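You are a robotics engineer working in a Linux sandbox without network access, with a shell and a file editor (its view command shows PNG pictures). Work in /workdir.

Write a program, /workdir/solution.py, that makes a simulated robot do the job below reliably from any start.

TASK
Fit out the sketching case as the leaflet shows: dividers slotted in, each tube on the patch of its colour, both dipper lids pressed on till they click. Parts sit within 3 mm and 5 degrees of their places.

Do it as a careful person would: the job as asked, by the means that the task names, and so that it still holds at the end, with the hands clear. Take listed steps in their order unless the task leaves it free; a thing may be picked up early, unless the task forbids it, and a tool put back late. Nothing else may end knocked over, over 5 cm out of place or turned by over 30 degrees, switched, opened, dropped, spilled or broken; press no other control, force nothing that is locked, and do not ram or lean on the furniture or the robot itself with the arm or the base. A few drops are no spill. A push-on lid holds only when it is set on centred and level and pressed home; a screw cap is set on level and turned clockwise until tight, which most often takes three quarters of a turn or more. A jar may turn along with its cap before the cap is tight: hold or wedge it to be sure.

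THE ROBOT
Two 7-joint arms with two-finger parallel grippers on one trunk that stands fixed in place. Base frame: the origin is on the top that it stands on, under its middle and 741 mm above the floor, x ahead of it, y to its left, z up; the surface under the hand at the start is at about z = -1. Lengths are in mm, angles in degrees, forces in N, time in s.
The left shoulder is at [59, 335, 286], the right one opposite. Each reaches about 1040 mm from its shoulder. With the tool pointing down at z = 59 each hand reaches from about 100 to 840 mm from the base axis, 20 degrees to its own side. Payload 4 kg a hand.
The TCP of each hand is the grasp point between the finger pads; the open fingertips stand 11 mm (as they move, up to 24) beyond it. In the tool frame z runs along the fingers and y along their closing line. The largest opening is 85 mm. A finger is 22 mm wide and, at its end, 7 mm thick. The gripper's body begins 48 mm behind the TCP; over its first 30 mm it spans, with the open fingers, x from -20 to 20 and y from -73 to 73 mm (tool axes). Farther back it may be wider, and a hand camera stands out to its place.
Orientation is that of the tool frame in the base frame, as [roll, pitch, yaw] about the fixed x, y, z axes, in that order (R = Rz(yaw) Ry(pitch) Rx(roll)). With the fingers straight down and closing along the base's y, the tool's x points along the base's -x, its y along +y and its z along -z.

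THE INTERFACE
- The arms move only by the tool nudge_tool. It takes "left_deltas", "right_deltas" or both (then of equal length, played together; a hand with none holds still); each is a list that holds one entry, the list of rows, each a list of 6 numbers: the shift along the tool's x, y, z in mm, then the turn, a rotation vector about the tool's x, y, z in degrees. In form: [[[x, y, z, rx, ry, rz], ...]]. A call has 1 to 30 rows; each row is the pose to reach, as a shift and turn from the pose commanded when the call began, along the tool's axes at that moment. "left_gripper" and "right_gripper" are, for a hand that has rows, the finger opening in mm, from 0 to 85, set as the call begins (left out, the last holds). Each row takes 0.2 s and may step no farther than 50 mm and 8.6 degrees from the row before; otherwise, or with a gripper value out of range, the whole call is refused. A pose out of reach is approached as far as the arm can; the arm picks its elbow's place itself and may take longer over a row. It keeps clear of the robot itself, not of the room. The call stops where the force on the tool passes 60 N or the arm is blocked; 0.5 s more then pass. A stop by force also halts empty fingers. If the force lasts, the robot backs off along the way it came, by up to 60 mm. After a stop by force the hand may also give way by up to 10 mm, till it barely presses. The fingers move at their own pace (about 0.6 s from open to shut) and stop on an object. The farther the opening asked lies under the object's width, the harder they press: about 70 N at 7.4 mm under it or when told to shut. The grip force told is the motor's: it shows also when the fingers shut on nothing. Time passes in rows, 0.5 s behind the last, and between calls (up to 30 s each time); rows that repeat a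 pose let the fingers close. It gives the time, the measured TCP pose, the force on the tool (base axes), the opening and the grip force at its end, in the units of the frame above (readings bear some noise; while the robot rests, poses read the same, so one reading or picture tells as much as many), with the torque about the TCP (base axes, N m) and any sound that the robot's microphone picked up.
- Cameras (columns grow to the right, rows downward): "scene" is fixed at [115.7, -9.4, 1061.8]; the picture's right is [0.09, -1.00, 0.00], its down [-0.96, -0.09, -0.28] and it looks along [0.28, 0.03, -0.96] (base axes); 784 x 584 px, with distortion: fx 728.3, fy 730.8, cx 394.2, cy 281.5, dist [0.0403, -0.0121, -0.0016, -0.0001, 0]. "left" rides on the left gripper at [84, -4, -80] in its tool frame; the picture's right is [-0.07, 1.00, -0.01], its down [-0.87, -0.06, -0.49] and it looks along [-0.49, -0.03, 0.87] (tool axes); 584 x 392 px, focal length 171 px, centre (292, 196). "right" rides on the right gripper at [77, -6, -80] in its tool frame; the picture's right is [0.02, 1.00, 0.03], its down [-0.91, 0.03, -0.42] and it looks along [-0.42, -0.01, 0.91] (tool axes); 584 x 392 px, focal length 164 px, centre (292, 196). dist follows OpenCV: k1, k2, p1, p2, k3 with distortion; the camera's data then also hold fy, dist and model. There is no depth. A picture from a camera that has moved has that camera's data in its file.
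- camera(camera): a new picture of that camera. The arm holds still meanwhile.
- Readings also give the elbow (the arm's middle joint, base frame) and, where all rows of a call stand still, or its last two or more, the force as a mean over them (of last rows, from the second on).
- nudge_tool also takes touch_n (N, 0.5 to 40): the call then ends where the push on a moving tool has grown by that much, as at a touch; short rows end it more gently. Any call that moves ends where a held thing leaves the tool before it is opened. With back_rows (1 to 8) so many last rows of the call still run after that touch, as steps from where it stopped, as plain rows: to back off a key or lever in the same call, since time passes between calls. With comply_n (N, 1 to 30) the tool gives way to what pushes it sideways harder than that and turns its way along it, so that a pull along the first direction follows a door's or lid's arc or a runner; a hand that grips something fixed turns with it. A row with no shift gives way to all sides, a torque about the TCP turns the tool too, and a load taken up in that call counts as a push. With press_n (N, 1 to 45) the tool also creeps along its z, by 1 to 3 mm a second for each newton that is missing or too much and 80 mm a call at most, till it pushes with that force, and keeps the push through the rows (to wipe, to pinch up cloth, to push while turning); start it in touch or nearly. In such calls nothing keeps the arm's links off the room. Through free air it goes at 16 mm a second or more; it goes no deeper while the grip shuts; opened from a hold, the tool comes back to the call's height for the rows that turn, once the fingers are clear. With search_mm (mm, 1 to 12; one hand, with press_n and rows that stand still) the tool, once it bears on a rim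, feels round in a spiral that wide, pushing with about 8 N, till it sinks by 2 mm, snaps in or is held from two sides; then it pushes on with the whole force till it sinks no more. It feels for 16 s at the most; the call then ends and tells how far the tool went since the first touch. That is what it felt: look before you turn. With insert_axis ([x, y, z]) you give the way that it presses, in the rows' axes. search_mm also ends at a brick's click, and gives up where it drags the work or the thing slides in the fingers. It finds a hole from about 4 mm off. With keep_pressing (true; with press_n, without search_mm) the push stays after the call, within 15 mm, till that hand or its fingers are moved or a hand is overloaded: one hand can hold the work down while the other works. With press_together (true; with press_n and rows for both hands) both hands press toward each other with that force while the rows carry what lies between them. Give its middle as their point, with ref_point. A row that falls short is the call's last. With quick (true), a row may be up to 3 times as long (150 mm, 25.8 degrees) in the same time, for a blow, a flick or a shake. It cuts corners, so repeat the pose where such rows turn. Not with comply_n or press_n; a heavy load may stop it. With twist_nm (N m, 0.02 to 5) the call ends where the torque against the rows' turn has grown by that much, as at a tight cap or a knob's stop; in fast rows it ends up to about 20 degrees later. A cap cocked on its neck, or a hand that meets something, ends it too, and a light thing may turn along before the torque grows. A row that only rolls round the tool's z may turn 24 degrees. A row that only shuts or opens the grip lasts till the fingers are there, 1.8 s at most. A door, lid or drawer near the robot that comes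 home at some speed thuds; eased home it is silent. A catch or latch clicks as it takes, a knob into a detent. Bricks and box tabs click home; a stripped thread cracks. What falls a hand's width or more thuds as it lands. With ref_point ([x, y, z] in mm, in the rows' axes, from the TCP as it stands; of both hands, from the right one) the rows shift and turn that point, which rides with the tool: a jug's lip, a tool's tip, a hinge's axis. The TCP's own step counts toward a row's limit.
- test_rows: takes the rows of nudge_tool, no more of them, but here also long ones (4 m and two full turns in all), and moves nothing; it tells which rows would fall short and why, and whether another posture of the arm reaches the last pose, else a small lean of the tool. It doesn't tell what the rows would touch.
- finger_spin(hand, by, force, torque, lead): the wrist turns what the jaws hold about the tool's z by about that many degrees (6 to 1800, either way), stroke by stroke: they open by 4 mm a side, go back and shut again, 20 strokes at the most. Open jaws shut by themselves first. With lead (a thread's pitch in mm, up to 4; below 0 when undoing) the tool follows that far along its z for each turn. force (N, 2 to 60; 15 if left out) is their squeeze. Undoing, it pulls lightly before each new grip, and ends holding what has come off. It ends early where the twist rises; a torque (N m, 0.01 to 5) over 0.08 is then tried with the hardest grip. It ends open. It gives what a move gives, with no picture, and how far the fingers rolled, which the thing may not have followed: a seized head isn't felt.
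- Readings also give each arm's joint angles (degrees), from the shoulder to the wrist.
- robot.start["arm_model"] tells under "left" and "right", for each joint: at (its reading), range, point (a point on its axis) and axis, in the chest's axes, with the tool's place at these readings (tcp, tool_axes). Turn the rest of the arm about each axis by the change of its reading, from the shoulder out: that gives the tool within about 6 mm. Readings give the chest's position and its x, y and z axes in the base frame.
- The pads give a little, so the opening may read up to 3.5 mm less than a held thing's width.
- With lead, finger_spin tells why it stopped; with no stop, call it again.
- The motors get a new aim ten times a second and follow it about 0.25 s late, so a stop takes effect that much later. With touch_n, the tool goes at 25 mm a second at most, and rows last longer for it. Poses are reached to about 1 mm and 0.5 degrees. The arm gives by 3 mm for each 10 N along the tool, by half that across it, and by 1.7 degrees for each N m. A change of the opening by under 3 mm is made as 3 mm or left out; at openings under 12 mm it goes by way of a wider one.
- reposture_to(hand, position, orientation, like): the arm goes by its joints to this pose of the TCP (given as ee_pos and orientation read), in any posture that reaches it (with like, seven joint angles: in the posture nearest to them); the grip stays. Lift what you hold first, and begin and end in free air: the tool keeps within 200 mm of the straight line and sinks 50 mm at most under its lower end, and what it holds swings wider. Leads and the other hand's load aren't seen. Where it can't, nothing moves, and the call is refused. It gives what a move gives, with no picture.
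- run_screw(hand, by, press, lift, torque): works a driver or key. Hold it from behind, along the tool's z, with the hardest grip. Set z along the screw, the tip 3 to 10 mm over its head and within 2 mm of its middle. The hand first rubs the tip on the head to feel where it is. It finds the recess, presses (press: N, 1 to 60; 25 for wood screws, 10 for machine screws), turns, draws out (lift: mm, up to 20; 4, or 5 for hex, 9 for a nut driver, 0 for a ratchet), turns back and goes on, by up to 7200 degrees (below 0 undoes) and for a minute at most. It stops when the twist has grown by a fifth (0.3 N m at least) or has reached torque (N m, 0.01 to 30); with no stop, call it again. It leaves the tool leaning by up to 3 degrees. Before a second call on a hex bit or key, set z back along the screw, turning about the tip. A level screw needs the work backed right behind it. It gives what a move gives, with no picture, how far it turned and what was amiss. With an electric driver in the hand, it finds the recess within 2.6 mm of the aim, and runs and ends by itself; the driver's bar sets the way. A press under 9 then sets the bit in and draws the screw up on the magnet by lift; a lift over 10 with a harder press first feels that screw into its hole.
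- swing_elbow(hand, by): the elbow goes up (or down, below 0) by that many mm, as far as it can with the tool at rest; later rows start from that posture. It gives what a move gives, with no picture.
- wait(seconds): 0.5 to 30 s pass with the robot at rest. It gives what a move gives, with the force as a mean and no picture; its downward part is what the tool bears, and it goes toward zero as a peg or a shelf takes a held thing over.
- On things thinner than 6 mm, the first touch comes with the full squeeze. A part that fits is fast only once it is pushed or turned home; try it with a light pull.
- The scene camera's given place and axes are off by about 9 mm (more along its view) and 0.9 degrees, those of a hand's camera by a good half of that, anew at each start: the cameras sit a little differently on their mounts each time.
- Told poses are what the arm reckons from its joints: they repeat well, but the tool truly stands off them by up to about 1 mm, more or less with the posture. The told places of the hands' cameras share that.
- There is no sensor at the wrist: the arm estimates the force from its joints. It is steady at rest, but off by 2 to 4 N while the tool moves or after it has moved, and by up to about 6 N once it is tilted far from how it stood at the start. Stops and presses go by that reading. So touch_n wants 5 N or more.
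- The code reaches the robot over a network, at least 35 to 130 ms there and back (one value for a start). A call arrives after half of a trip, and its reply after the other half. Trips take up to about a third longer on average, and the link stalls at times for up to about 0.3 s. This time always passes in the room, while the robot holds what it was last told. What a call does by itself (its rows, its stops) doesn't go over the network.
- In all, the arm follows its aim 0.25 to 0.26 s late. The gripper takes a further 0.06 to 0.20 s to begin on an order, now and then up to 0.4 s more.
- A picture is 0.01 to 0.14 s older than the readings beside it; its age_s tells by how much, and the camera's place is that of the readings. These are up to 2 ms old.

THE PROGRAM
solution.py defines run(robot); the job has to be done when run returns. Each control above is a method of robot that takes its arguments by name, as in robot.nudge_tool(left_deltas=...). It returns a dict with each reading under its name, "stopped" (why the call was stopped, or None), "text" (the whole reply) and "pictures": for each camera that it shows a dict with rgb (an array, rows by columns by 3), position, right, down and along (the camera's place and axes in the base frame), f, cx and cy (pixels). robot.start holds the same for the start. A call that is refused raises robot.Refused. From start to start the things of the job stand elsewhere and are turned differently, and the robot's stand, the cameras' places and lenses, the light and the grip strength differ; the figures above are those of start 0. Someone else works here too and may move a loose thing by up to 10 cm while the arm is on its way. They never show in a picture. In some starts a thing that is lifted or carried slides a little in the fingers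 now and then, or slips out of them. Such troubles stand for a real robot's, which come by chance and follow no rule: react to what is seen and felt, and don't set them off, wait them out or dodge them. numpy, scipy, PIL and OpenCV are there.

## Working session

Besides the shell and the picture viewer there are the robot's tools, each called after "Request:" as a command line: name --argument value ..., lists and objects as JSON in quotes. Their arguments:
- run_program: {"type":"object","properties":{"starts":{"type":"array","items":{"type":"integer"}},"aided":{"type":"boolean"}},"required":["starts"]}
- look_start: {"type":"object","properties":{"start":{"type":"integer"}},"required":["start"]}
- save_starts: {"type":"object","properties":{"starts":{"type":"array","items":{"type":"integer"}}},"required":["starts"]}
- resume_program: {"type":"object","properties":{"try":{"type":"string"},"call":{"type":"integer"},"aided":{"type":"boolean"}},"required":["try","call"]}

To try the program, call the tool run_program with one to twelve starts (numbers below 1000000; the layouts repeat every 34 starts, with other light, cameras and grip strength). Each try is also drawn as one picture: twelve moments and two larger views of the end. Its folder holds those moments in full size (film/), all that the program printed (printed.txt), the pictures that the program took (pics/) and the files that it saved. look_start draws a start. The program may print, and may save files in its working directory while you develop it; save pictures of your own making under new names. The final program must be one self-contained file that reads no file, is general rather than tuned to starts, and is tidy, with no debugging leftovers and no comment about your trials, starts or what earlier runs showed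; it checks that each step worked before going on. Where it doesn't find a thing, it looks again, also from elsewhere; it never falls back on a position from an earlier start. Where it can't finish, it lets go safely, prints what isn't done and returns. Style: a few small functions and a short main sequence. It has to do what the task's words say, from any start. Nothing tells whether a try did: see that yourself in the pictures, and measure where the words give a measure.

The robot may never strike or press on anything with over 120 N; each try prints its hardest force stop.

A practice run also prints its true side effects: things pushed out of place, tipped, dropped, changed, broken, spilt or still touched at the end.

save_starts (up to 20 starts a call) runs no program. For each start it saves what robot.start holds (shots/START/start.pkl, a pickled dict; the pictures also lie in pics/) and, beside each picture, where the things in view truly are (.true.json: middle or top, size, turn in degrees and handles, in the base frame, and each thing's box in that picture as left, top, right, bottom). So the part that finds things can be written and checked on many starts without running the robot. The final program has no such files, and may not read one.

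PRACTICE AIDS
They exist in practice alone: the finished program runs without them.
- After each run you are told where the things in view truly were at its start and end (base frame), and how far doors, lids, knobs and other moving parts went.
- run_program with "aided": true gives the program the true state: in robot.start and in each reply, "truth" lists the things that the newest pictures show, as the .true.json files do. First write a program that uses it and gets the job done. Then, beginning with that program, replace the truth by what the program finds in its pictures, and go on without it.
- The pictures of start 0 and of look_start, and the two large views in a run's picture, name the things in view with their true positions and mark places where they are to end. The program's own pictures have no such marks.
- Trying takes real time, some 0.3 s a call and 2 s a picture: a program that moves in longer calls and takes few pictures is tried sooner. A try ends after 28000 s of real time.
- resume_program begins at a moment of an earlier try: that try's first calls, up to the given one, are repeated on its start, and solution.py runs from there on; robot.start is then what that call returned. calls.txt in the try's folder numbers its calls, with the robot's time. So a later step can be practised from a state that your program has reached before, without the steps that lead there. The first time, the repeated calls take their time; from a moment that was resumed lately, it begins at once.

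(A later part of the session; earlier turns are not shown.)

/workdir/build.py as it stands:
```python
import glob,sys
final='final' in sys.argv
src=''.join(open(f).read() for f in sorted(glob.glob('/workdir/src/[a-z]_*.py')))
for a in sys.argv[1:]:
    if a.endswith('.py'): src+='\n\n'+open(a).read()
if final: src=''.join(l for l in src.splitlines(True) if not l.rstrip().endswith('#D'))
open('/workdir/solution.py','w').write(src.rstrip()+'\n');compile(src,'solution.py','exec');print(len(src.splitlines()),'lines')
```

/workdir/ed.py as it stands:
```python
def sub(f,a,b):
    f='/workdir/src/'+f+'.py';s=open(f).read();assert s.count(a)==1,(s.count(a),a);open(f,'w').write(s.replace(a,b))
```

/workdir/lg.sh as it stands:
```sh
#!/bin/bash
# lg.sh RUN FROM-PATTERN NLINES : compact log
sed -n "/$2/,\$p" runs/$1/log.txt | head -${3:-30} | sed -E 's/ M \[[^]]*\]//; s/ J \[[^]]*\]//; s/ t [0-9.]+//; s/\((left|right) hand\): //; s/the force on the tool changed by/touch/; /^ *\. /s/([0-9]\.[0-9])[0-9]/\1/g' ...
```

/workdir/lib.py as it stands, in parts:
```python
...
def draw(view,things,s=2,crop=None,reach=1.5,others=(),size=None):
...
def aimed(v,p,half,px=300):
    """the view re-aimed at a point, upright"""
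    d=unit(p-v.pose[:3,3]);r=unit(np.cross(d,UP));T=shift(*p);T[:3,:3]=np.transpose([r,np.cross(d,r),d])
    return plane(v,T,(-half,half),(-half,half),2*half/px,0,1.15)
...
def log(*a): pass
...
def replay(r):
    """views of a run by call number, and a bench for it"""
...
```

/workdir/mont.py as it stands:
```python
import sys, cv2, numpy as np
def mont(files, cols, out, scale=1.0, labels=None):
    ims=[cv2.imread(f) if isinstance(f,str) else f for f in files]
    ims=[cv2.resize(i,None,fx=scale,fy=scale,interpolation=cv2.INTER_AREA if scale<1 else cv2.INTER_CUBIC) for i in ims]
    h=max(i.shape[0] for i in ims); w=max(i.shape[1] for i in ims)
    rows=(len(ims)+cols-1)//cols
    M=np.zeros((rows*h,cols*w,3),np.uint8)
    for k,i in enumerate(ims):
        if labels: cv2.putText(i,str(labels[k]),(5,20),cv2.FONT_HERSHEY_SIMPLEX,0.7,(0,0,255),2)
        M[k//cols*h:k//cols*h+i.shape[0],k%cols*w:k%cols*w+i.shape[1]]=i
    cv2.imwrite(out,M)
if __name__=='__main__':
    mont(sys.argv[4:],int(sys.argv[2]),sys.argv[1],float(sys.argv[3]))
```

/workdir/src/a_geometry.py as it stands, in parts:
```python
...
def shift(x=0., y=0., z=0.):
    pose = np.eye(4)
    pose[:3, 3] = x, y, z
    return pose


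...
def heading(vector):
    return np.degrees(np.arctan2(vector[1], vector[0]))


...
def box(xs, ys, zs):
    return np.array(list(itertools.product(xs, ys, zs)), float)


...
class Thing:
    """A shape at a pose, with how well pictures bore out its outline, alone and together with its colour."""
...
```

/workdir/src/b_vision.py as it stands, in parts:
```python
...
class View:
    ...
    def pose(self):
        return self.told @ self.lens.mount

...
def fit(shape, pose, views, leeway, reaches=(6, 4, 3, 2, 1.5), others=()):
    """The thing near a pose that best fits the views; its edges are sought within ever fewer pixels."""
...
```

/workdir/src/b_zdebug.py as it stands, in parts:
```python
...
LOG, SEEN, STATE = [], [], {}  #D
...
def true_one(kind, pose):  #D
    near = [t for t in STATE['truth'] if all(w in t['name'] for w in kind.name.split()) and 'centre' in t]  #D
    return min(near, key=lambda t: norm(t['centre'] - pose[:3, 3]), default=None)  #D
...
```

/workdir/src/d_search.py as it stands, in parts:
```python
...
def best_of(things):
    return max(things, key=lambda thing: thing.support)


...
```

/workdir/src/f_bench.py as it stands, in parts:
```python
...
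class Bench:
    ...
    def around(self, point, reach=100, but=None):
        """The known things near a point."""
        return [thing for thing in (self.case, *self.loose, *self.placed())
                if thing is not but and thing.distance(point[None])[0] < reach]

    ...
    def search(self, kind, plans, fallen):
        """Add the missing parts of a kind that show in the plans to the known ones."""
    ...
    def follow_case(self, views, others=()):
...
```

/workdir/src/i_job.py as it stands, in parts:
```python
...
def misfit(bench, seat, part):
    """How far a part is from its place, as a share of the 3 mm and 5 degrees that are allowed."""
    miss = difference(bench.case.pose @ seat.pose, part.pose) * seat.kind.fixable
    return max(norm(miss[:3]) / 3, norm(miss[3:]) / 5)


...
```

```bash
cd /workdir && grep -A32 -m1 'down long' runs/017_start26/log.txt | sed -E 's/ M \[[^]]*\]//; s/ J \[[^]]*\]//' | cut -c1-170
```

```text
down long divider [-0.21 -0.49 -0.12 -0.28 0.01 -0.05] short -0.12
 . 82 l t 177.7 [ 1.23 0.09 28.2 ] az -89.91 [-0.4 -0.2] F [-0.4 3.1 -0.3] w 20.0 0.0  
 . 83 l t 179.3 [ 1.73 0.07 84.9 ] az -90.01 [-0.3 0. ] F [ 1.5 0.7 -1.5] w 20.0 0.1  
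 . 84 picture
 . 85 l t 180.6 [66.23 39.89 94.8 ] az -89.91 [-0.3 0.1] F [-0.2 1. -1. ] w 20.0 0.1  
 . 86 picture
 . 87 l t 182.6 [-64.57 40.31 94.6 ] az -90.01 [-0.3 0. ] F [ 0.6 1.2 -0.1] w 20.0 0.1  
 . 88 picture
case [ 0.21 0.09 0.06 -0. -0.03 0. ] support 0.74
SEAT long divider [ -0.23 -0.5 0.27 0.24 -0.02 180.17] support 0.69 [0.69 0.69]
trueseat long divider [-0.34 -0.79 -0.01] yaw 0.49 tilt 0
 . 89 l t 184.2 [-64.48 40.11 94.6 ] az -90.01 [ 0.1 -0.2] F [ 0.5 0.6 -1.5] w 0.0 54.6  
 . 90 l t 185.7 [ 1.41 -0.31 86.1 ] az -90.01 [ 0.2 -0.1] F [ 0.3 1.9 -0.6] w 0.0 53.7  
 . 91 l t 187.9 [ 1.8 -0.53 51.2 ] az -90.01 [-0.3 0.1] F [0.3 2.1 0.5] w 0.0 54.4  
 . 92 l t 189.8 [ 1.6 -0.52 46.7 ] az -90.01 [-0.3 0.1] F [0.1 1.1 1.3] w 0.0 57.6 stopped in row 5 (left hand): the force on the tool changed by  
 . 93 l t 191.2 [ 1.7 -0.53 46.4 ] az -90.01 [-0.4 -0.3] F [-0.2 2.4 11.4] w 0.0 57.7  
 . 94 l t 196.7 [-0.07 0.15 46.6 ] az 99.09 [0.3 0.05] F [ 0.3 1.3 11. ] w 0.0 58.1  
 . 95 l t 197.4 [ 0.04 0.45 46.6 ] az 98.49 [ 0.04 -0.3 ] F [-0.9 0.9 10.5] w 0.0 57.7  
 . 96 l t 198.8 [-0.43 1.07 46.7 ] az 98.99 [0.25 0.34] F [-0.8 -0.8 1.3] w 0.0 57.4  
 . 97 l t 200.0 [ 0.25 2.94 75.9 ] az 99.09 [0.35 0.36] F [-0.1 0.3 -0.1] w 0.0 54.1  
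 . 98 picture
 . 99 l t 208.9 [-59.96 120.59 379.6 ] az -43.61 [0.14 0.14] F [-0.5 0.4 -0.9] w 0.0 54.2  
 . 100 l t 217.6 [-57.01 -49.71 86.1 ] az 98.79 [-0.03 0.2 ] F [-0.1 1.6 0.3] w 0.0 54.4  
 . 101 picture
 . 102 l t 219.4 [ 72.13 -28.74 85.3 ] az 98.79 [-0.05 0.3 ] F [ 0.6 -0.1 -1.8] w 0.0 54.6  
 . 103 picture
case [-0.11 0.07 -0.12 0.01 0.01 0. ] support 0.76
SEAT long divider [ -0.16 -0.54 0.42 0.09 0.18 -180.18] support 0.7 [0.69 0.7 ]
trueseat long divider [-0.4 -0.9 0.1] yaw 0.49 tilt 0
 . 104 l t 220.6 [ 71.82 -29.02 85.8 ] az 98.79 [-0.03 0.2 ] F [ 0.9 0.2 -1.8] w 0.0 55.0  
 . 105 l t 222.3 [ 1.12 -0. 87.3 ] az 90.19 [-0.2 -0.1] F [ 0.9 1.9 -0.2] w 0.0 54.0  
 . 106 l t 224.5 [ 1.22 -0.11 50.4 ] az 89.69 [-0.1 0.1] F [2. 1.3 0.1] w 0.0 54.5  
 . 107 l t 226.2 [ 2.41 -0.46 46.8 ] az 90.19 [-0.1 -0. ] F [1.4 1.1 0.9] w 0.0 58.0 stopped in row 5 (left hand): the force on the tool changed by  
```

```bash
cd /workdir && cat > /tmp/e.py <<'E'
import sys;sys.path.insert(0,'/workdir')
from ed import sub
sub('d_search',"    if kind.family == 'divider':\n        ways","    if kind.family == 'divider' and ground:\n        ways")
sub('i_job',"""        elif misfit(bench, seat, part) > allowed:
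""","""        elif misfit(bench, seat, part) > 5:
            break
        elif misfit(bench, seat, part) > allowed:
""")
E
python3 /tmp/e.py && python3 build.py
```

```text
1432 lines
```

Request:
run_program --starts '[1,8,26,3,5,12]' --aided true

```text
start 1: the program ran to its end; ended at 1237 s after 802 calls; force stops 0; side effects: none; picture: runs/018_start1/film.png
truly, at the start (base frame, mm): long divider middle [469.0, 241.0, 20.0], turned 7.0 degrees; long divider middle [465.0, 276.0, 20.0], turned -173.0 degrees; short divider middle [460.0, 315.0, 20.0], turned -173.0 degrees; short divider middle [456.0, 353.0, 20.0], turned -173.0 degrees; short divider middle [451.0, 391.0, 20.0], turned -173.0 degrees; short divider middle [447.0, 429.0, 20.0], turned 7.0 degrees; yellow gouache tube middle [469.0, -233.0, 13.0], turned 171.0 degrees; red gouache tube middle [408.0, -250.0, 13.0], turned -172.0 degrees; blue gouache tube middle [269.0, -134.0, 3.0], turned 15.0 degrees; green gouache tube middle [288.0, -261.0, 9.0], turned -32.0 degrees; white gouache tube middle [585.0, -250.0, 13.0], turned 121.0 degrees; water dipper middle [448.0, -102.0, 17.0], turned 93.0 degrees; travel brush middle [310.0, 342.0, 15.0], turned 97.0 degrees; water dipper middle [597.0, -168.0, 17.0], turned -2.0 degrees; travel brush middle [261.0, 337.0, 15.0], turned 97.0 degrees; round sponge middle [340.0, -157.0, 14.0]
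truly, at the end (base frame, mm): long divider middle [462.0, 67.0, 18.0], turned -84.0 degrees; long divider middle [410.0, 61.0, 18.0], turned -84.0 degrees; short divider middle [494.0, -7.0, 18.0], turned 6.0 degrees; short divider middle [488.0, 45.0, 18.0], turned 6.0 degrees; short divider middle [482.0, 96.0, 18.0], turned 6.0 degrees; short divider middle [477.0, 146.0, 18.0], turned 7.0 degrees; yellow gouache tube middle [503.0, 175.0, 19.0], turned -82.0 degrees; red gouache tube middle [509.0, 124.0, 19.0], turned -82.0 degrees; blue gouache tube middle [514.0, 73.0, 19.0], turned -83.0 degrees; green gouache tube middle [521.0, 22.0, 19.0], turned -84.0 degrees; white gouache tube middle [520.0, -28.0, 19.0], turned -84.0 degrees; water dipper middle [431.0, 117.0, 22.0], turned 156.0 degrees; travel brush middle [391.0, 61.0, 26.0], turned -84.0 degrees; water dipper middle [425.0, 168.0, 22.0], turned 57.0 degrees; travel brush middle [371.0, 59.0, 26.0], turned -84.0 degrees; round sponge middle [436.0, 64.0, 20.0]
white tube: it does not sit as it should
white tube: the fingers met something
white tube: the fingers met something
white tube: neither hand can take it
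dipper: it is no longer there
lid: it needs a better grip
lid: it needs a better grip
Not done: ['white tube']

start 8: the program ran to its end; ended at 1210 s after 769 calls; force stops 0; side effects: none; picture: runs/018_start8/film.png
truly, at the start (base frame, mm): long divider middle [487.0, -168.0, 26.0], turned 6.0 degrees; long divider middle [491.0, -204.0, 26.0], turned 6.0 degrees; short divider middle [495.0, -243.0, 26.0], turned -174.0 degrees; short divider middle [499.0, -281.0, 26.0], turned -174.0 degrees; short divider middle [504.0, -320.0, 26.0], turned 6.0 degrees; short divider middle [508.0, -358.0, 26.0], turned 6.0 degrees; yellow gouache tube middle [411.0, 343.0, 19.0], turned -77.0 degrees; red gouache tube middle [273.0, 298.0, 15.0], turned -76.0 degrees; blue gouache tube middle [499.0, 367.0, 19.0], turned -161.0 degrees; green gouache tube middle [633.0, 298.0, 19.0], turned 176.0 degrees; white gouache tube middle [566.0, 338.0, 19.0], turned 11.0 degrees; water dipper middle [645.0, 206.0, 23.0], turned 25.0 degrees; travel brush middle [647.0, -272.0, 21.0], turned -84.0 degrees; water dipper middle [356.0, 164.0, 23.0], turned 92.0 degrees; travel brush middle [696.0, -267.0, 21.0], turned -84.0 degrees; round sponge middle [388.0, 245.0, 20.0]
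truly, at the end (base frame, mm): long divider middle [497.0, 4.0, 24.0], turned 96.0 degrees; long divider middle [549.0, 10.0, 24.0], turned 96.0 degrees; short divider middle [465.0, 78.0, 24.0], turned -174.0 degrees; short divider middle [471.0, 27.0, 24.0], turned -174.0 degrees; short divider middle [476.0, -24.0, 24.0], turned -174.0 degrees; short divider middle [481.0, -75.0, 24.0], turned -174.0 degrees; yellow gouache tube middle [454.0, -106.0, 25.0], turned 94.0 degrees; red gouache tube middle [448.0, -53.0, 25.0], turned 97.0 degrees; blue gouache tube middle [442.0, -3.0, 25.0], turned 95.0 degrees; green gouache tube middle [437.0, 50.0, 25.0], turned 96.0 degrees; white gouache tube middle [433.0, 103.0, 25.0], turned 96.0 degrees; water dipper middle [529.0, -45.0, 28.0], turned -7.0 degrees; travel brush middle [569.0, 11.0, 32.0], turned 96.0 degrees; water dipper middle [534.0, -95.0, 28.0], turned 63.0 degrees; travel brush middle [589.0, 13.0, 32.0], turned 96.0 degrees; round sponge middle [523.0, 7.0, 26.0]
white tube: it does not sit as it should
white tube: the fingers met something
white tube: neither hand can take it
lid: the arm has no free way there
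Not done: ['white tube']

start 26: the program ran to its end; ended at 546 s after 309 calls; force stops 0; side effects: sb blue is still touched; picture: runs/018_start26/film.png
truly, at the start (base frame, mm): long divider middle [538.0, 211.0, 25.0], turned 3.0 degrees; long divider middle [536.0, 248.0, 25.0], turned -177.0 degrees; short divider middle [535.0, 288.0, 25.0], turned -177.0 degrees; short divider middle [533.0, 328.0, 25.0], turned -177.0 degrees; short divider middle [531.0, 367.0, 25.0], turned -177.0 degrees; short divider middle [545.0, 407.0, 25.0], turned -177.0 degrees; yellow gouache tube middle [512.0, -227.0, 18.0], turned -27.0 degrees; red gouache tube middle [572.0, -304.0, 18.0], turned -44.0 degrees; blue gouache tube middle [310.0, -305.0, 7.0], turned -178.0 degrees; green gouache tube middle [427.0, -316.0, 18.0], turned 120.0 degrees; white gouache tube middle [654.0, -270.0, 18.0], turned 1.0 degrees; water dipper middle [695.0, -282.0, 22.0], turned -69.0 degrees; travel brush middle [381.0, 328.0, 20.0], turned 93.0 degrees; water dipper middle [673.0, 16.0, 22.0], turned -156.0 degrees; travel brush middle [331.0, 326.0, 20.0], turned 93.0 degrees; round sponge middle [420.0, -231.0, 19.0]
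truly, at the end (base frame, mm): long divider middle [517.0, 35.0, 23.0], turned -87.0 degrees; long divider middle [463.0, 33.0, 23.0], turned -87.0 degrees; short divider middle [546.0, -43.0, 23.0], turned 3.0 degrees; short divider middle [544.0, 278.0, 17.0], turned 160.0 degrees; short divider middle [543.0, 10.0, 23.0], turned 3.0 degrees; short divider middle [541.0, 63.0, 23.0], turned 3.0 degrees; yellow gouache tube middle [512.0, -227.0, 18.0], turned -27.0 degrees; red gouache tube middle [572.0, -304.0, 18.0], turned -44.0 degrees; blue gouache tube middle [309.0, -305.0, 79.0], turned -178.0 degrees; green gouache tube middle [576.0, -14.0, 24.0], turned -89.0 degrees; white gouache tube middle [578.0, -66.0, 24.0], turned -89.0 degrees; water dipper middle [695.0, -282.0, 22.0], turned -69.0 degrees; travel brush middle [381.0, 328.0, 20.0], turned 93.0 degrees; water dipper middle [673.0, 16.0, 22.0], turned -156.0 degrees; travel brush middle [331.0, 326.0, 20.0], turned 93.0 degrees; round sponge middle [420.0, -231.0, 19.0]
short divider: stopped (left hand): the held thing left the tool; the commanded pose is now the measured one
short divider: neither hand can take it
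white tube: it does not sit as it should
white tube: the fingers met something
white tube: neither hand can take it
blue tube: the arm has no free way there
CRASH Trouble('stuck')

start 3: the program ran to its end; ended at 1142 s after 693 calls; force stops 0; side effects: none; picture: runs/018_start3/film.png
truly, at the start (base frame, mm): long divider middle [455.0, 259.0, 26.0], turned 6.0 degrees; long divider middle [451.0, 296.0, 26.0], turned -174.0 degrees; short divider middle [447.0, 336.0, 26.0], turned 6.0 degrees; short divider middle [442.0, 376.0, 26.0], turned -174.0 degrees; short divider middle [438.0, 416.0, 26.0], turned 6.0 degrees; short divider middle [433.0, 456.0, 26.0], turned -174.0 degrees; yellow gouache tube middle [471.0, -255.0, 20.0], turned 6.0 degrees; red gouache tube middle [282.0, -254.0, 20.0], turned -77.0 degrees; blue gouache tube middle [524.0, -250.0, 20.0], turned 23.0 degrees; green gouache tube middle [629.0, -240.0, 20.0], turned -6.0 degrees; white gouache tube middle [398.0, -264.0, 20.0], turned 6.0 degrees; water dipper middle [348.0, -174.0, 23.0], turned -24.0 degrees; travel brush middle [289.0, 366.0, 21.0], turned 96.0 degrees; water dipper middle [572.0, -145.0, 23.0], turned 80.0 degrees; travel brush middle [239.0, 360.0, 21.0], turned 96.0 degrees; round sponge middle [461.0, -148.0, 21.0]
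truly, at the end (base frame, mm): long divider middle [447.0, 81.0, 25.0], turned -83.0 degrees; long divider middle [393.0, 76.0, 25.0], turned 97.0 degrees; short divider middle [481.0, 5.0, 25.0], turned 6.0 degrees; short divider middle [475.0, 57.0, 25.0], turned 6.0 degrees; short divider middle [469.0, 111.0, 25.0], turned 6.0 degrees; short divider middle [463.0, 164.0, 25.0], turned 6.0 degrees; yellow gouache tube middle [491.0, 195.0, 25.0], turned -81.0 degrees; red gouache tube middle [497.0, 141.0, 25.0], turned -82.0 degrees; blue gouache tube middle [503.0, 87.0, 25.0], turned -83.0 degrees; green gouache tube middle [509.0, 34.0, 25.0], turned -86.0 degrees; white gouache tube middle [515.0, -19.0, 25.0], turned -83.0 degrees; water dipper middle [415.0, 132.0, 29.0], turned 6.0 degrees; travel brush middle [373.0, 73.0, 33.0], turned -83.0 degrees; water dipper middle [408.0, 184.0, 29.0], turned 127.0 degrees; travel brush middle [352.0, 70.0, 33.0], turned -83.0 degrees; round sponge middle [420.0, 78.0, 26.0]
Not done: []

start 5: the program ran to its end; ended at 1070 s after 662 calls; force stops 0; side effects: none; picture: runs/018_start5/film.png
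truly, at the start (base frame, mm): long divider middle [439.0, 235.0, 23.0], turned -174.0 degrees; long divider middle [435.0, 272.0, 23.0], turned -174.0 degrees; short divider middle [431.0, 314.0, 23.0], turned -174.0 degrees; short divider middle [427.0, 354.0, 23.0], turned 6.0 degrees; short divider middle [423.0, 395.0, 23.0], turned 6.0 degrees; short divider middle [419.0, 435.0, 23.0], turned -174.0 degrees; yellow gouache tube middle [525.0, -273.0, 16.0], turned 44.0 degrees; red gouache tube middle [643.0, -209.0, 11.0], turned 161.0 degrees; blue gouache tube middle [386.0, -296.0, 16.0], turned -1.0 degrees; green gouache tube middle [311.0, -300.0, 16.0], turned 163.0 degrees; white gouache tube middle [456.0, -274.0, 16.0], turned 179.0 degrees; water dipper middle [292.0, -195.0, 20.0], turned 75.0 degrees; travel brush middle [271.0, 346.0, 18.0], turned 96.0 degrees; water dipper middle [606.0, -299.0, 20.0], turned -6.0 degrees; travel brush middle [220.0, 341.0, 18.0], turned 96.0 degrees; round sponge middle [542.0, -125.0, 17.0]
truly, at the end (base frame, mm): long divider middle [427.0, 54.0, 21.0], turned -84.0 degrees; long divider middle [372.0, 48.0, 21.0], turned 96.0 degrees; short divider middle [461.0, -24.0, 21.0], turned 6.0 degrees; short divider middle [456.0, 30.0, 21.0], turned 6.0 degrees; short divider middle [450.0, 83.0, 21.0], turned 6.0 degrees; short divider middle [444.0, 138.0, 21.0], turned 6.0 degrees; yellow gouache tube middle [474.0, 170.0, 22.0], turned -84.0 degrees; red gouache tube middle [479.0, 115.0, 22.0], turned -84.0 degrees; blue gouache tube middle [484.0, 58.0, 22.0], turned -84.0 degrees; green gouache tube middle [490.0, 5.0, 22.0], turned -83.0 degrees; white gouache tube middle [495.0, -50.0, 22.0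], turned -88.0 degrees; water dipper middle [389.0, 160.0, 26.0], turned 104.0 degrees; travel brush middle [271.0, 346.0, 18.0], turned 96.0 degrees; water dipper middle [391.0, 99.0, 26.0], turned -9.0 degrees; travel brush middle [220.0, 341.0, 18.0], turned 96.0 degrees; round sponge middle [542.0, -125.0, 17.0]
white tube: it does not sit as it should
white tube: the fingers met something
white tube: the fingers met something
white tube: neither hand can take it
lid: it does not go down into its seat
lid: it does not go down into its seat
CRASH Trouble('stuck')

start 12: the program ran to its end; ended at 2034 s after 1316 calls; force stops 0; side effects: none; picture: runs/018_start12/film.png
truly, at the start (base frame, mm): long divider middle [395.0, 230.0, 24.0], turned -170.0 degrees; long divider middle [392.0, 272.0, 27.0], turned -174.0 degrees; short divider middle [388.0, 311.0, 27.0], turned 6.0 degrees; short divider middle [384.0, 349.0, 27.0], turned 6.0 degrees; short divider middle [380.0, 387.0, 27.0], turned -174.0 degrees; short divider middle [376.0, 425.0, 27.0], turned -174.0 degrees; yellow gouache tube middle [310.0, -214.0, 21.0], turned 88.0 degrees; red gouache tube middle [547.0, -265.0, 21.0], turned 66.0 degrees; blue gouache tube middle [235.0, -342.0, 11.0], turned -120.0 degrees; green gouache tube middle [450.0, -259.0, 21.0], turned 159.0 degrees; white gouache tube middle [385.0, -252.0, 21.0], turned 158.0 degrees; water dipper middle [541.0, 112.0, 24.0], turned -83.0 degrees; travel brush middle [237.0, 340.0, 22.0], turned 96.0 degrees; water dipper middle [572.0, -168.0, 24.0], turned -174.0 degrees; travel brush middle [189.0, 335.0, 22.0], turned 96.0 degrees; round sponge middle [476.0, -150.0, 22.0]
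truly, at the end (base frame, mm): long divider middle [387.0, 63.0, 25.0], turned -85.0 degrees; long divider middle [334.0, 59.0, 25.0], turned 95.0 degrees; short divider middle [417.0, -12.0, 25.0], turned 5.0 degrees; short divider middle [413.0, 40.0, 25.0], turned 5.0 degrees; short divider middle [408.0, 90.0, 25.0], turned 5.0 degrees; short divider middle [403.0, 141.0, 25.0], turned 5.0 degrees; yellow gouache tube middle [431.0, 169.0, 26.0], turned -88.0 degrees; red gouache tube middle [437.0, 118.0, 26.0], turned -85.0 degrees; blue gouache tube middle [439.0, 69.0, 26.0], turned -86.0 degrees; green gouache tube middle [444.0, 18.0, 26.0], turned -85.0 degrees; white gouache tube middle [448.0, -35.0, 26.0], turned -86.0 degrees; water dipper middle [352.0, 164.0, 30.0], turned -65.0 degrees; travel brush middle [316.0, 56.0, 33.0], turned -85.0 degrees; water dipper middle [356.0, 112.0, 30.0], turned -167.0 degrees; travel brush middle [295.0, 55.0, 33.0], turned -85.0 degrees; round sponge middle [361.0, 61.0, 27.0]
white tube: it does not sit as it should
white tube: the fingers met something
white tube: neither hand can take it
blue tube: it needs a better grip
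lid: stopped in row 3 (right hand): the held thing left the tool; the commanded pose is now the measured one
lid: it does not go down into its seat
lid: it does not go down into its seat
lid: it does not go down into its seat
lid: it does not go down into its seat
lid: it does not go down into its seat
lid: it does not go down into its seat
lid: it does not go down into its seat
brush: it lies otherwise than it did
Not done: ['white tube', 'lid']
```

```bash
cd /workdir && grep -E '====|SEAT|trueseat|down|TROU' runs/018_start3/log.txt | sed -n '/white tube/,$p' | cut -c1-150
```

```text
==== white tube call 223 cpu 82.49
down white tube [ -2.3 -0.58 15.01 -0.41 -17.97 -0.33] short 0.0
SEAT white tube [-2.36 0.34 0.71 0. -0.13 0.75] support 0.41 [0.41 0.44]
trueseat white tube [-1.78 0.25 3.52] yaw 2.53 tilt 7
SEAT white tube [ 0.07 0.25 0.83 0.01 0.13 -0.31] support 0.42 [0.42 0.45]
trueseat white tube [ 0.23 -0.08 3.21] yaw 0.52 tilt 7
==== green tube call 263 cpu 86.62
down green tube [ -0.8 -0.21 28.59 0.12 -20.14 0.11] short -0.1
SEAT green tube [-2.68 0.79 1.43 0.09 -0.29 1.09] support 0.47 [0.47 0.5 ]
trueseat green tube [-2.43 -0.09 3.55] yaw 1.46 tilt 7
SEAT green tube [-0.05 -0.12 0.87 0.04 -0.12 -2.36] support 0.45 [0.45 0.48]
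trueseat green tube [ 0.6 -0.11 3.48] yaw -2.49 tilt 7
==== blue tube call 303 cpu 92.43
down blue tube [ -1.56 -0.03 12.06 -0.28 -13.9 -0.02] short -0.04
SEAT blue tube [-0.36 0.37 0.85 0.15 0.24 -0.75] support 0.6 [0.6 0.62]
trueseat blue tube [ 0.02 -0.52 3.32] yaw 0.45 tilt 7
==== red tube call 328 cpu 97.23
down red tube [ -1.65 0.43 9.89 -0.06 -13.14 -0.2 ] short -0.76
SEAT red tube [-2.09 -0.91 1.07 0.07 -0. -2.05] support 0.57 [0.57 0.57]
trueseat red tube [-2.08 -1.58 3.79] yaw -0.51 tilt 7
SEAT red tube [0.36 1.3 0.75 0.14 0.24 0.91] support 0.61 [0.61 0.62]
trueseat red tube [0.37 0.09 3.31] yaw 1.45 tilt 7
==== yellow tube call 368 cpu 101.4
down yellow tube [ -1.87 0.2 14.66 -0.18 -17.03 -0.28] short 0.49
SEAT yellow tube [-1.61 -1.3 1.28 0.02 -0.17 -0.18] support 0.55 [0.55 0.57]
trueseat yellow tube [-1.8 -2.07 3.62] yaw 1.46 tilt 7
SEAT yellow tube [ 0.7 0.96 0.73 0.04 -0.12 1.6 ] support 0.54 [0.54 0.57]
trueseat yellow tube [0.68 0.78 3.33] yaw 2.45 tilt 7
==== dipper call 403 cpu 106.6
down dipper [ 0.09 0.13 4.61 -0.29 0.14 0.15] short 1.14
SEAT dipper [ 0.13 0.55 1.59 0.04 -0.24 -0. ] support 0.77 [0.77 0.77]
trueseat dipper [-1.09 0.02 0.7 ] yaw 30.41 tilt 0
SEAT dipper [-0.28 -0.07 1.01 0.17 -0.1 0. ] support 0.77 [0.77 0.77]
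trueseat dipper [-1.32 0.09 0.66] yaw 30.5 tilt 0
==== dipper call 443 cpu 112.42
down dipper [-0.2 -0.14 4.6 0.09 -0.05 0.01] short 1.05
SEAT dipper [ 0.15 0.47 1.13 0.24 -0.12 0. ] support 0.76 [0.76 0.76]
trueseat dipper [-0.3 0.92 0.76] yaw -0.53 tilt 0
==== lid call 468 cpu 117.2
down lid [ 0.15 0.32 2.42 -0.37 0.03 0.16] short 2.42
SEAT lid [-0.03 -0.19 2.08 0.01 -0.25 0. ] support 0.59 [0.59 0.62]
SEAT lid [ 0.1 0.07 0.81 -0.05 0.05 -0. ] support 0.57 [0.57 0.55]
==== lid call 506 cpu 119.93
down lid [-0.45 0.21 1.83 0.13 0.03 -0.3 ] short 1.83
SEAT lid [ 0.58 0.55 1.15 0.24 -0.13 -0. ] support 0.57 [0.57 0.61]
SEAT lid [ 0.88 0.22 0.93 0.45 -0.26 0. ] support 0.6 [0.6 0.64]
==== soap call 548 cpu 122.62
down soap [ 0.63 -0.19 10.17 0.18 -0.04 -0.05] short 0.6
SEAT soap [ 1.33 0.03 0.35 -0.05 0. 0. ] support 0.68 [0.68 0.7 ]
==== tape call 577 cpu 130.71
down tape [-0.48 0.72 6.57 -0. -0.01 0.18] short 0.14
SEAT tape [ 0.69 -0.09 1.23 0.18 -0.05 -0. ] support 0.81 [0.81 0.81]
==== sponge call 602 cpu 136.88
down sponge [-0.22 -0.19 4.99 0.11 0.16 -0.31] short 0.68
SEAT sponge [-0.46 1.13 1.21 -0.07 -0.01 0. ] support 0.79 [0.79 0.77]
trueseat sponge [-1.54 1.16 0.2 ] yaw -6.59 tilt None
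SEAT sponge [ 0.16 0.26 1.24 -0.04 0.03 -0. ] support 0.69 [0.69 0.69]
trueseat sponge [-0.63 0. 0.07] yaw -6.54 tilt None
==== brush call 642 cpu 143.58
down brush [ 0.29 -0.09 8.53 0.14 0.11 -0.36] short -0.29
SEAT brush [ 0.79 -0.42 0.34 -0. 0.42 -0.02] support 0.62 [0.62 0.62]
trueseat brush [-0.5 -0.45 0.05] yaw 0.47 tilt 33
==== brush call 667 cpu 146.29
down brush [ 0.16 -2.52 8.54 0.06 0.02 -0.02] short 0.65
SEAT brush [ 1.09 0.28 0.95 -0. 0.63 0.31] support 0.67 [0.67 0.67]
trueseat brush [ 0.12 0.57 -0. ] yaw 0.49 tilt 30
==== end call 693 cpu 150.33
```

```bash
cd /workdir && for s in 1 8 5; do grep -E '====|SEAT|trueseat|down|TROU' runs/018_start$s/log.txt | grep 'white' | cut -c1-150; done
```

```text
==== white tube call 224 cpu 79.81
down white tube [ -1.89 -0.08 14.91 -0.14 -19.34 -0.02] short 0.36
SEAT white tube [ -6.09 0.71 1.8 -33.18 2.24 -1.92] support 0.52 [0.38 0.52]
trueseat white tube [-4.12 0.21 3.56] yaw -0.54 tilt 7
TROUBLE white tube it does not sit as it should
TROUBLE white tube the fingers met something
TROUBLE white tube the fingers met something
TROUBLE white tube neither hand can take it
==== white tube call 210 cpu 81.65
down white tube [ -2.42 -0.9 14.65 -0.07 -18.72 0.19] short -0.14
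SEAT white tube [-0.17 -2.29 -0.61 16.39 -0.11 -0.89] support 0.45 [0.37 0.45]
trueseat white tube [ 1.33 -1.78 2.41] yaw 0.04 tilt 7
SEAT white tube [ -1.29 4.85 -0.03 -13.86 -0.75 0.79] support 0.47 [0.37 0.47]
trueseat white tube [-0.1 5.62 2.42] yaw 1.05 tilt 7
SEAT white tube [ -0.97 -1.18 1.67 -39.53 3.11 -1.18] support 0.41 [0.28 0.41]
trueseat white tube [ 1.27 -1.65 2.22] yaw 0.03 tilt 7
TROUBLE white tube it does not sit as it should
TROUBLE white tube the fingers met something
TROUBLE white tube neither hand can take it
==== white tube call 207 cpu 80.63
down white tube [ -2.09 -0.31 15.73 -0.08 -19.12 -0.12] short -0.0
SEAT white tube [ 0.75 -0.45 0.06 -32.31 2.32 -6.57] support 0.38 [0.22 0.38]
trueseat white tube [ 1.34 -1.82 1.79] yaw -3.74 tilt 7
TROUBLE white tube it does not sit as it should
TROUBLE white tube the fingers met something
TROUBLE white tube the fingers met something
TROUBLE white tube neither hand can take it
```

View /workdir/runs/018_start3/film.png

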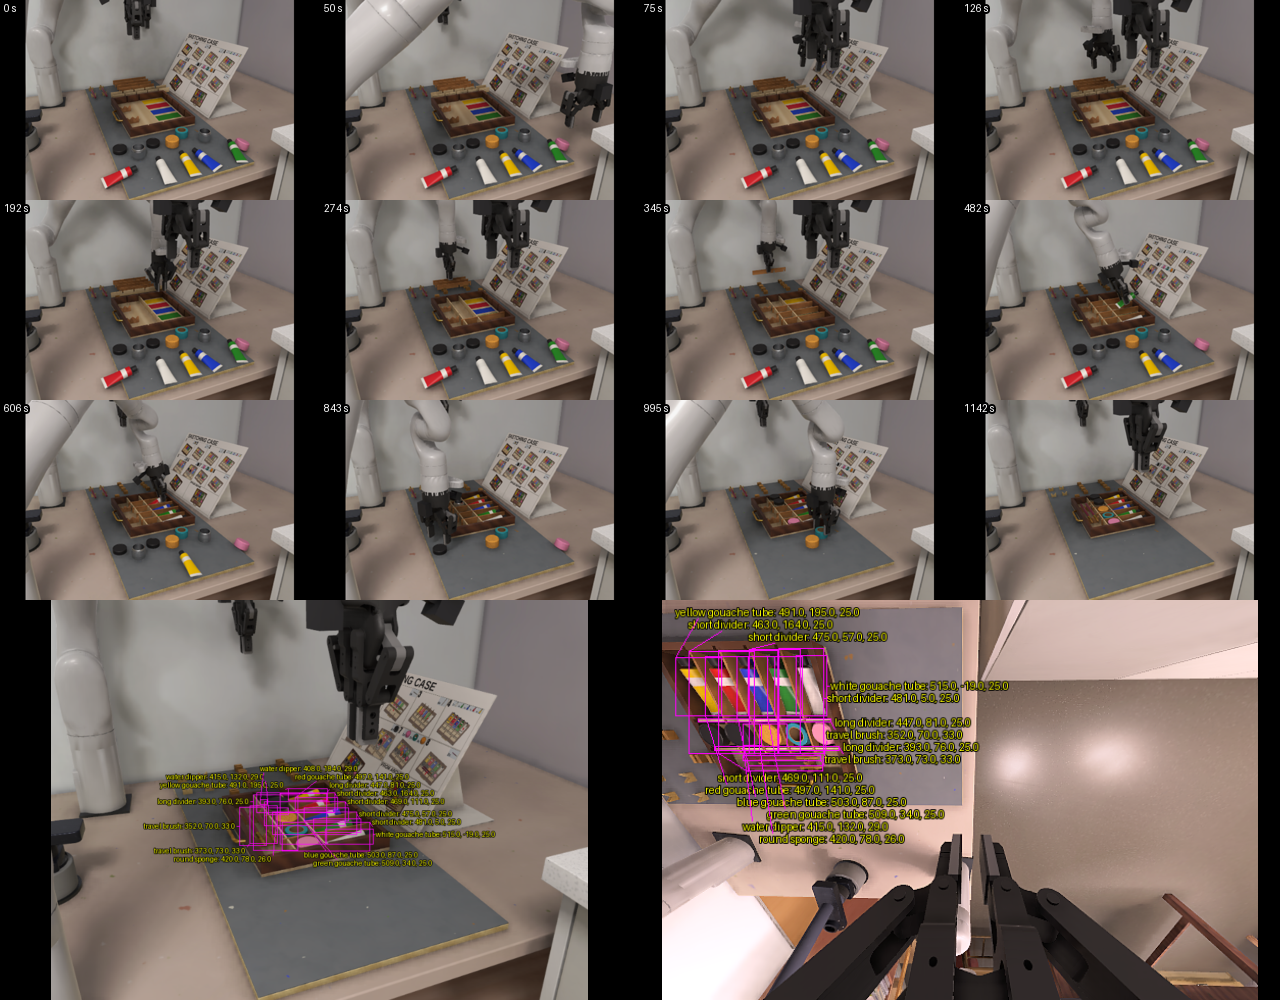

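```bash
cd /workdir && cat > seatdata.py <<'E'
from lib import *
import re
def seatcases(runs,pat):
    """(run, bench, seat, views, truth) for each SEAT line"""
    for r in runs:
        b=replay(r);pics=[];k=-1;moments=sorted(b.S['moments'])
        for l in open(f'/workdir/runs/{r}/log.txt'):
            m=re.match(r' *\. (\d+) picture',l)
            if m: pics.append(int(m[1]))
            if l.startswith('SEAT') and re.search(pat,l):
                M=b.S['moments'][max(c for c in moments if c<=pics[-1])];name=l[5:l.index('[')].strip()
                for s,f in zip(b.seats,M['found']): s.found=f
                b.case.pose=M['case'];seat=next(s for s in b.seats if s.kind.name==name and s.found is None)
                ns=[n for n in pics[-3:] if n>=pics[-1]-7];V=[b.V[n] for n in ns]
                b.follow_case(V,[Thing(seat.kind,b.case.pose@seat.pose)])
                STATE['truth']=next(e for e in b.S['seen'] if e['n']==ns[-1])['truth']
                yield r,b,seat,V,true_one(seat.kind,b.case.pose@seat.pose)
E
cat > t18.py <<'E'
from seatdata import *
ims=[]
for r,b,seat,V,t in seatcases(['018_start8','018_start5','018_start1'],'white'):
    P=b.case.pose@seat.pose
    if len(ims) in (3,) and r=='018_start8' : continue
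    ims+=[aimed(v,P[:3,3],65,330) for v in V]
mont(ims,3,'v/s.png',1)
E
python3 t18.py
```

```text
(no output)
```

View /workdir/v/s.png

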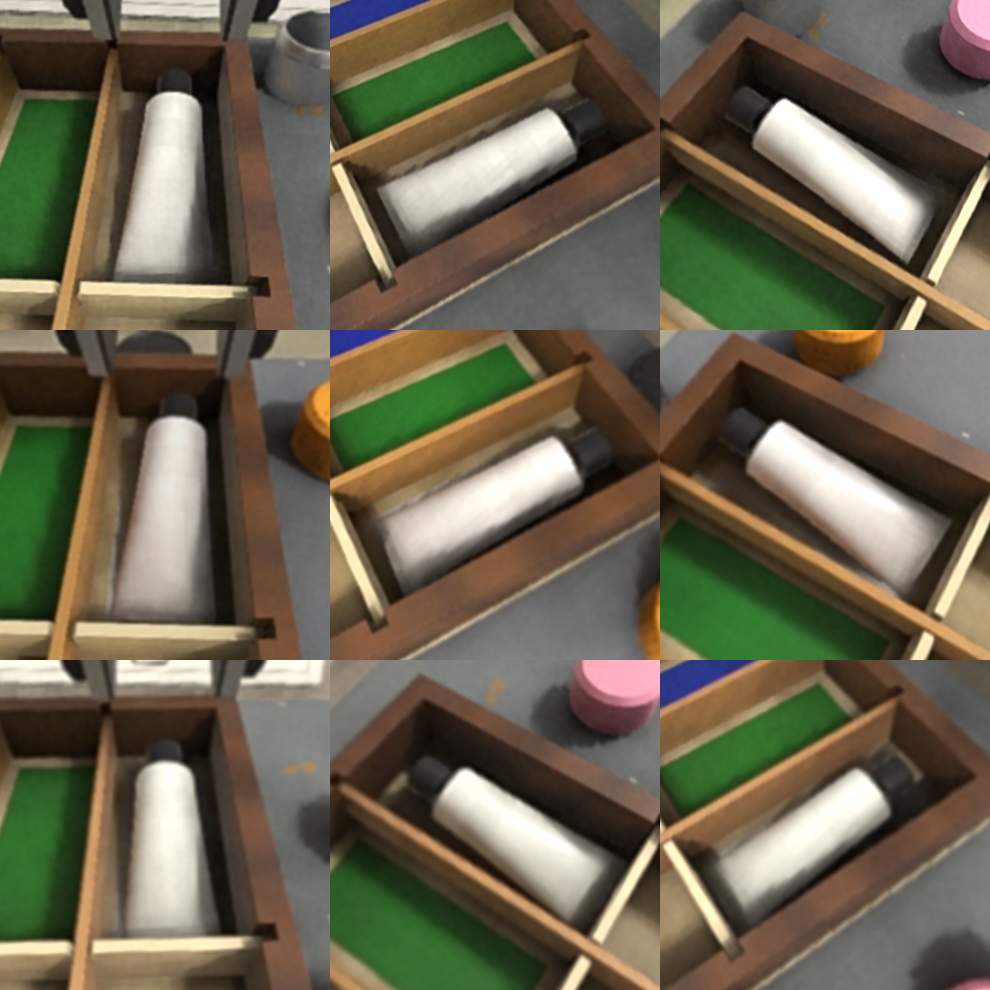

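```bash
cd /workdir && cat > t18.py <<'E'
from seatdata import *
import lib,collections
E=collections.defaultdict(list)
for r,b,seat,V,t in seatcases(['018_start%d'%s for s in (1,3,5,8,12,26)],'tube'):
    if not t: continue
    P=b.case.pose@seat.pose;kind=seat.kind;others=b.around(P[:3,3])
    f=lambda s: fit(kind,s,V,kind.fixable*[8,8,.7,.5,.5,10],(4,3,2,1.5),others)
    part=f(best_of(f(shift(*s)@P) for s in [(0,0,0),*box([-3.5,3.5],[-3.5,3.5],[0])]).pose)
    e=np.r_[((part.position-t['centre'])@P[:3,:3])[:2],(heading(part.pose[:,0])-t['yaw']+45)%90-45,part.support]
    E[kind.name].append(e)
    if 'white' in kind.name: print(r,e)
for k,v in E.items(): print(k,len(v),np.mean(v,0),np.std(v,0))
E
python3 t18.py
```

```text
018_start1 [-1.39 -0.84  0.51  0.38]Traceback (most recent call last):
  File "/workdir/seatdata.py", line 13, in seatcases
    b.case.pose=M['case'];seat=next(s for s in b.seats if s.kind.name==name and s.found is None)
                               ~~~~^^^^^^^^^^^^^^^^^^^^^^^^^^^^^^^^^^^^^^^^^^^^^^^^^^^^^^^^^^^^^
StopIteration

The above exception was the direct cause of the following exception:

Traceback (most recent call last):
  File "/workdir/t18.py", line 4, in <module>
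    for r,b,seat,V,t in seatcases(['018_start%d'%s for s in (1,3,5,8,12,26)],'tube'):
                        ~~~~~~~~~^^^^^^^^^^^^^^^^^^^^^^^^^^^^^^^^^^^^^^^^^^^^^^^^^^^
RuntimeError: generator raised StopIteration
```

```bash
cd /workdir && sed -i 's/if c<=pics\[-1\]/if c<pics[-1]/' seatdata.py && python3 t18.py
```

```text
018_start1 [-1.39 -0.84  0.51  0.38]
018_start3 [-0.58  0.09 -1.78  0.41]
018_start3 [-0.15  0.33 -0.84  0.42]
018_start5 [-0.81 -1.    1.02  0.22]
018_start8 [-1.69 -0.19 -1.62  0.37]
018_start8 [-1.31 -0.74  0.07  0.37]
018_start8 [-1.62 -1.19  1.77  0.28]
018_start12 [-1.67 -1.21  1.23  0.32]
018_start12 [-0.31 -1.33  2.22  0.21]
018_start26 [-0.79 -0.26  1.94  0.34]
018_start26 [-0.79 -0.21  0.76  0.29]
white tube 11 [-1.01 -0.6   0.48  0.33] [0.53 0.54 1.32 0.07]
green tube 10 [-1.23  0.1  -0.29  0.49] [0.45 0.44 0.9  0.04]
blue tube 8 [-1.41 -0.46  0.37  0.55] [0.52 0.89 1.1  0.04]
red tube 10 [-1.23 -0.1  -0.33  0.56] [0.8  0.79 1.11 0.04]
yellow tube 10 [-1.11 -0.37 -0.22  0.47] [0.67 0.72 1.2  0.07]
```

```bash
cd /workdir && grep -h 'truehold.*tube' runs/018*/log.txt | tr -d '[]' | awk '{n++;x+=$4;y+=$5;z+=$6;xx+=$4*$4} END{print n,x/n,y/n,z/n,sqrt(xx/n)}'; cat > t19.py <<'E'
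from seatdata import *
ims=[]
for r,b,seat,V,t in seatcases(['018_start8'],'white|red'):
    P=b.case.pose@seat.pose;kind=seat.kind;others=b.around(P[:3,3])
    f=lambda s: fit(kind,s,V,kind.fixable*[8,8,.7,.5,.5,10],(4,3,2,1.5),others)
    part=f(best_of(f(shift(*s)@P) for s in [(0,0,0),*box([-3.5,3.5],[-3.5,3.5],[0])]).pose)
    ims+=[draw(v,[part],3.4,50,others=others) for v in V]
mont(ims[:3]+ims[6:12],3,'v/s.png',1)
E
python3 t19.py
```

```text
85 -0.717765 0.0410588 -2.97976 1.06077
```

View /workdir/v/s.png

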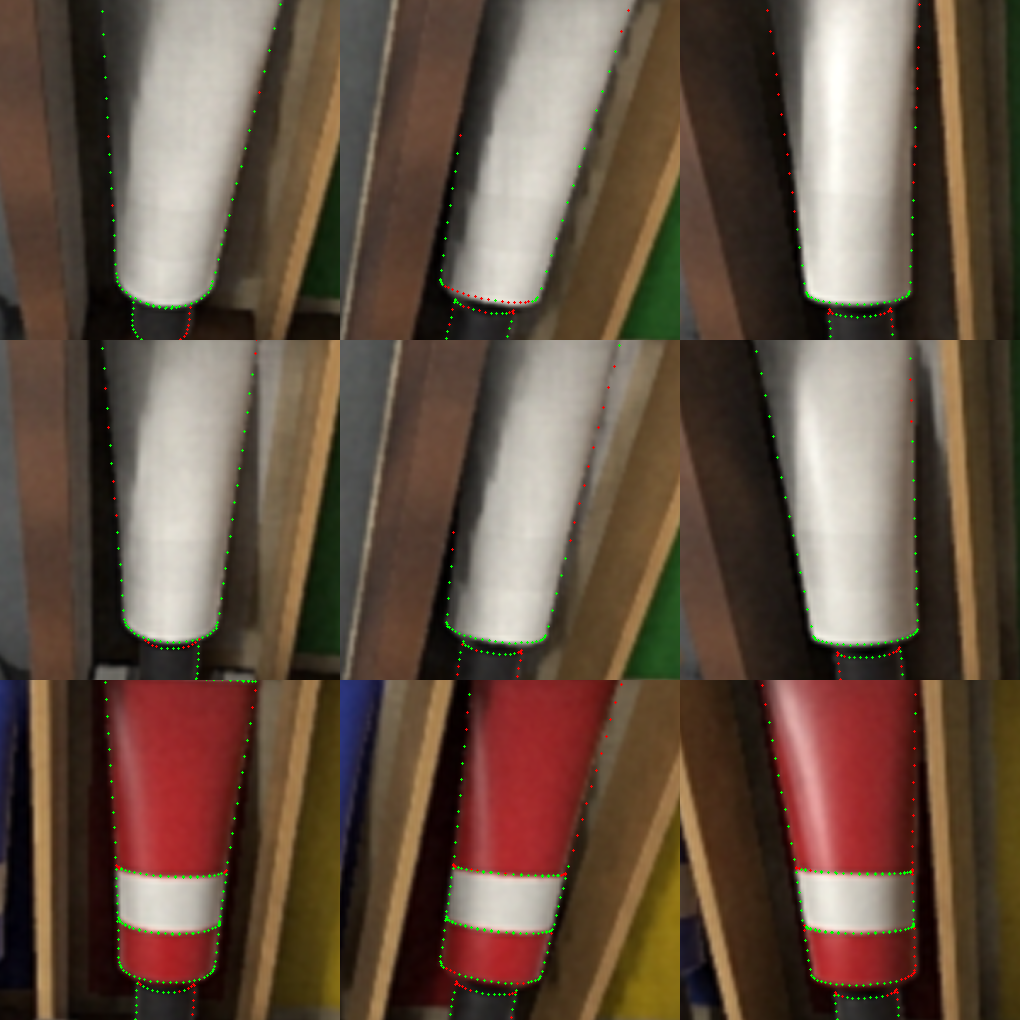

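```bash
cd /workdir && grep -E 'SEAT dipper|trueseat dipper' runs/018_start5/log.txt; ./lg.sh 018_start5 '==== lid' 48 150
```

```text
SEAT dipper [-0.13 -0.4 0.3 0.17 -0.08 0. ] support 0.79 [0.79 0.78]
trueseat dipper [-0.64 -0.36 -1.31] yaw 10.28 tilt 0
SEAT dipper [ 0.51 -0.31 0.04 0.19 0.17 0. ] support 0.77 [0.77 0.75]
trueseat dipper [ 0.32 1.22 -1.31] yaw -25.74 tilt 0
==== lid call 502 cpu 136.15
plan right 2.17 59.56 tilt 0.51
 . 503 r [-92.7 17.1 94.8] az -29.6 [ 0.0 -0.0] F [ 0. 0.2 -0.7] w 59.5 0.3  
 . 504 r [175.8 -36.2 85.0] az 165.0 [0.0 0.1] F [-0.8 -0.1 0. ] w 59.5 0.1  
 . 505 picture
 . 506 r [ 180.5 -172.5 85.5] az 165.0 [0.0 0.1] F [ 0.2 0.6 -0.2] w 59.5 0.0  
 . 507 picture
 . 508 r [159.8 -98.2 73.8] az 165.1 [-0.0 0.2] F [-0.5 -1.3 1.1] w 59.5 0.1  
 . 509 picture
seen lid [158.2 -99.4 1.4] yaw 0.0 tilt [0.3 0. ] support 0.57 moved [-0.66 -0.63 1.14 0.28 -0.51 0. ] [0.57 0.6 ] last 0.6 3
 . 510 r [158.1 -99.4 55.3] az 164.7 [0.2 0.1] F [-0.8 -0.6 0.6] w 59.5 0.1  
 . 511 r [158.1 -99.1 19.8] az 165.3 [0.2 0.1] F [ 0.8 -0.1 1.3] w 59.5 0.0  
 . 512 r [158.3 -99.3 20.0] az 165.3 [0.3 0.1] F [0.8 0. 1.4] w 43.8 25.0  
gripped lid 0.24 25.0
 . 513 r [158.3 -99.4 32.3] az 165.3 [0.3 0.1] F [-0.7 -0.5 -1. ] w 43.8 24.4  
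 . 514 r [157.9 -99.4 81.4] az 165.3 [0.3 0.1] F [-0.5 0.1 0.3] w 43.8 24.4  
 . 515 picture
hold [-0.23 0.38 -0.17 0.03 -0.7 -0. ] 0.71 slid [ -1.52 0.29 1.34 -0.01 -27.48 0. ] 0.83 w 0.24 24.4
 . 516 r [-26.8 106.3 76.6] az 120.0 [0.6 0.4] F [ 0. -1. 0.1] w 43.8 24.7  
 . 517 picture
hold [ 0.08 0.24 -0.01 -0.01 -0.11 -0. ] 0.36 slid [ -5.06 0.17 -0.28 -0.02 -23.2 0. ] 0.38 w 0.24 24.7
case [-0.22 0.77 -0.34 -0. -0. -0.05] support 0.53
 . 518 r [-26.9 107.9 63.0] az 120.0 [0.6 0.4] F [-1.1 0.3 0.6] w 43.8 24.7  
 . 519 picture
hold [ 0.04 0.01 -0.03 -0.01 -0.3 0. ] 0.5 slid [ -1.11 0.07 1.09 -0. -27.56 -0. ] 0.68 w 0.24 24.7
case [-0.09 0.32 0.44 0. 0. 0. ] support 0.54
 . 520 r [-26.2 107.7 53.2] az 119.5 [1.1 0.2] F [-0.2 0.1 2.7] w 43.8 24.6  
down lid [ 0.37 0.63 1.14 0.24 -0.01 -0.39] short 1.14
 . 521 r [-26.3 107.6 52.0] az 119.5 [1.1 0.2] F [0. 0. 0.6] w 59.5 0.0  
 . 522 r [-26.0 108.3 85.4] az 119.5 [1.1 0.1] F [ 0. 0. -0.1] w 59.5 0.1  
 . 523 picture
 . 524 r [-63.8 41.8 95.3] az 119.6 [0.2 0.0] F [-0.8 0.8 0.6] w 59.5 0.0  
 . 525 picture
 . 526 r [ 49.6 106.5 95.1] az 119.6 [0.1 0.1 ] F [-0.1 -0.3 0. ] w 59.5 0.1  
 . 527 picture
case [ 0.11 -0.24 -0.01 -0. -0. 0.03] support 0.51
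SEAT lid [ 0.09 0.22 1.38 -0.01 -0.26 0. ] support 0.57 [0.57 0.57]
 . 528 r [ 49.6 106.5 95.1] az 119.6 [0.2 0.0] F [ 0.1 -0.1 0.2] w 11.5 0.0  
 . 529 r [-26.7 109.1 105.9] az 90.1 [ 0. -0.5] F [ 0.3 0. -0.4] w 11.5 0.1  
 . 530 r [-26.6 108.9 68.0] az 89.6 [-0. -0.5] F [-0.3 1.5 0.8] w 11.5 0.1  
 . 531 r [-26.5 109.3 64.1] az 90.1 [-0.3 -0.3] F [0.3 0. 3. ] w 11.5 0.1  
 . 532 r [-26.6 109.3 64.0] az 90.1 [-0.1 -0.4] F [-0.1 0.3 8.7] w 11.5 0.9  
 . 533 r [-26.7 109.2 63.9] az 90.1 [ 0. -0.5] F [-0.6 -0.1 14.5] w 11.5 0.0  
 . 534 r [-26.7 109.3 63.8] az 90.1 [ 0.1 -0.7] F [ 0. -0.6 20. ] w 11.5 0.0  
 . 535 r [-26.6 109.3 63.1] az 90.1 [ 0.6 -0.7] F [-0.5 0. 25.2] w 11.5 0.3  
 . 536 r [-27.0 109.0 62.3] az 90.1 [ 0.6 -0.7] F [-1. -0.4 31.3] w 11.5 0.3  {'heard': 'snap'}
 . 537 r [-26.6 109.5 62.7] az 90.1 [-0.2 -0. ] F [-0.2 0.2 2.8] w 11.5 0.3  
 . 538 r [-26.3 109. 84.5] az 90.1 [-0.2 -0. ] F [-1. -0.2 0.4] w 11.5 0.0  
```

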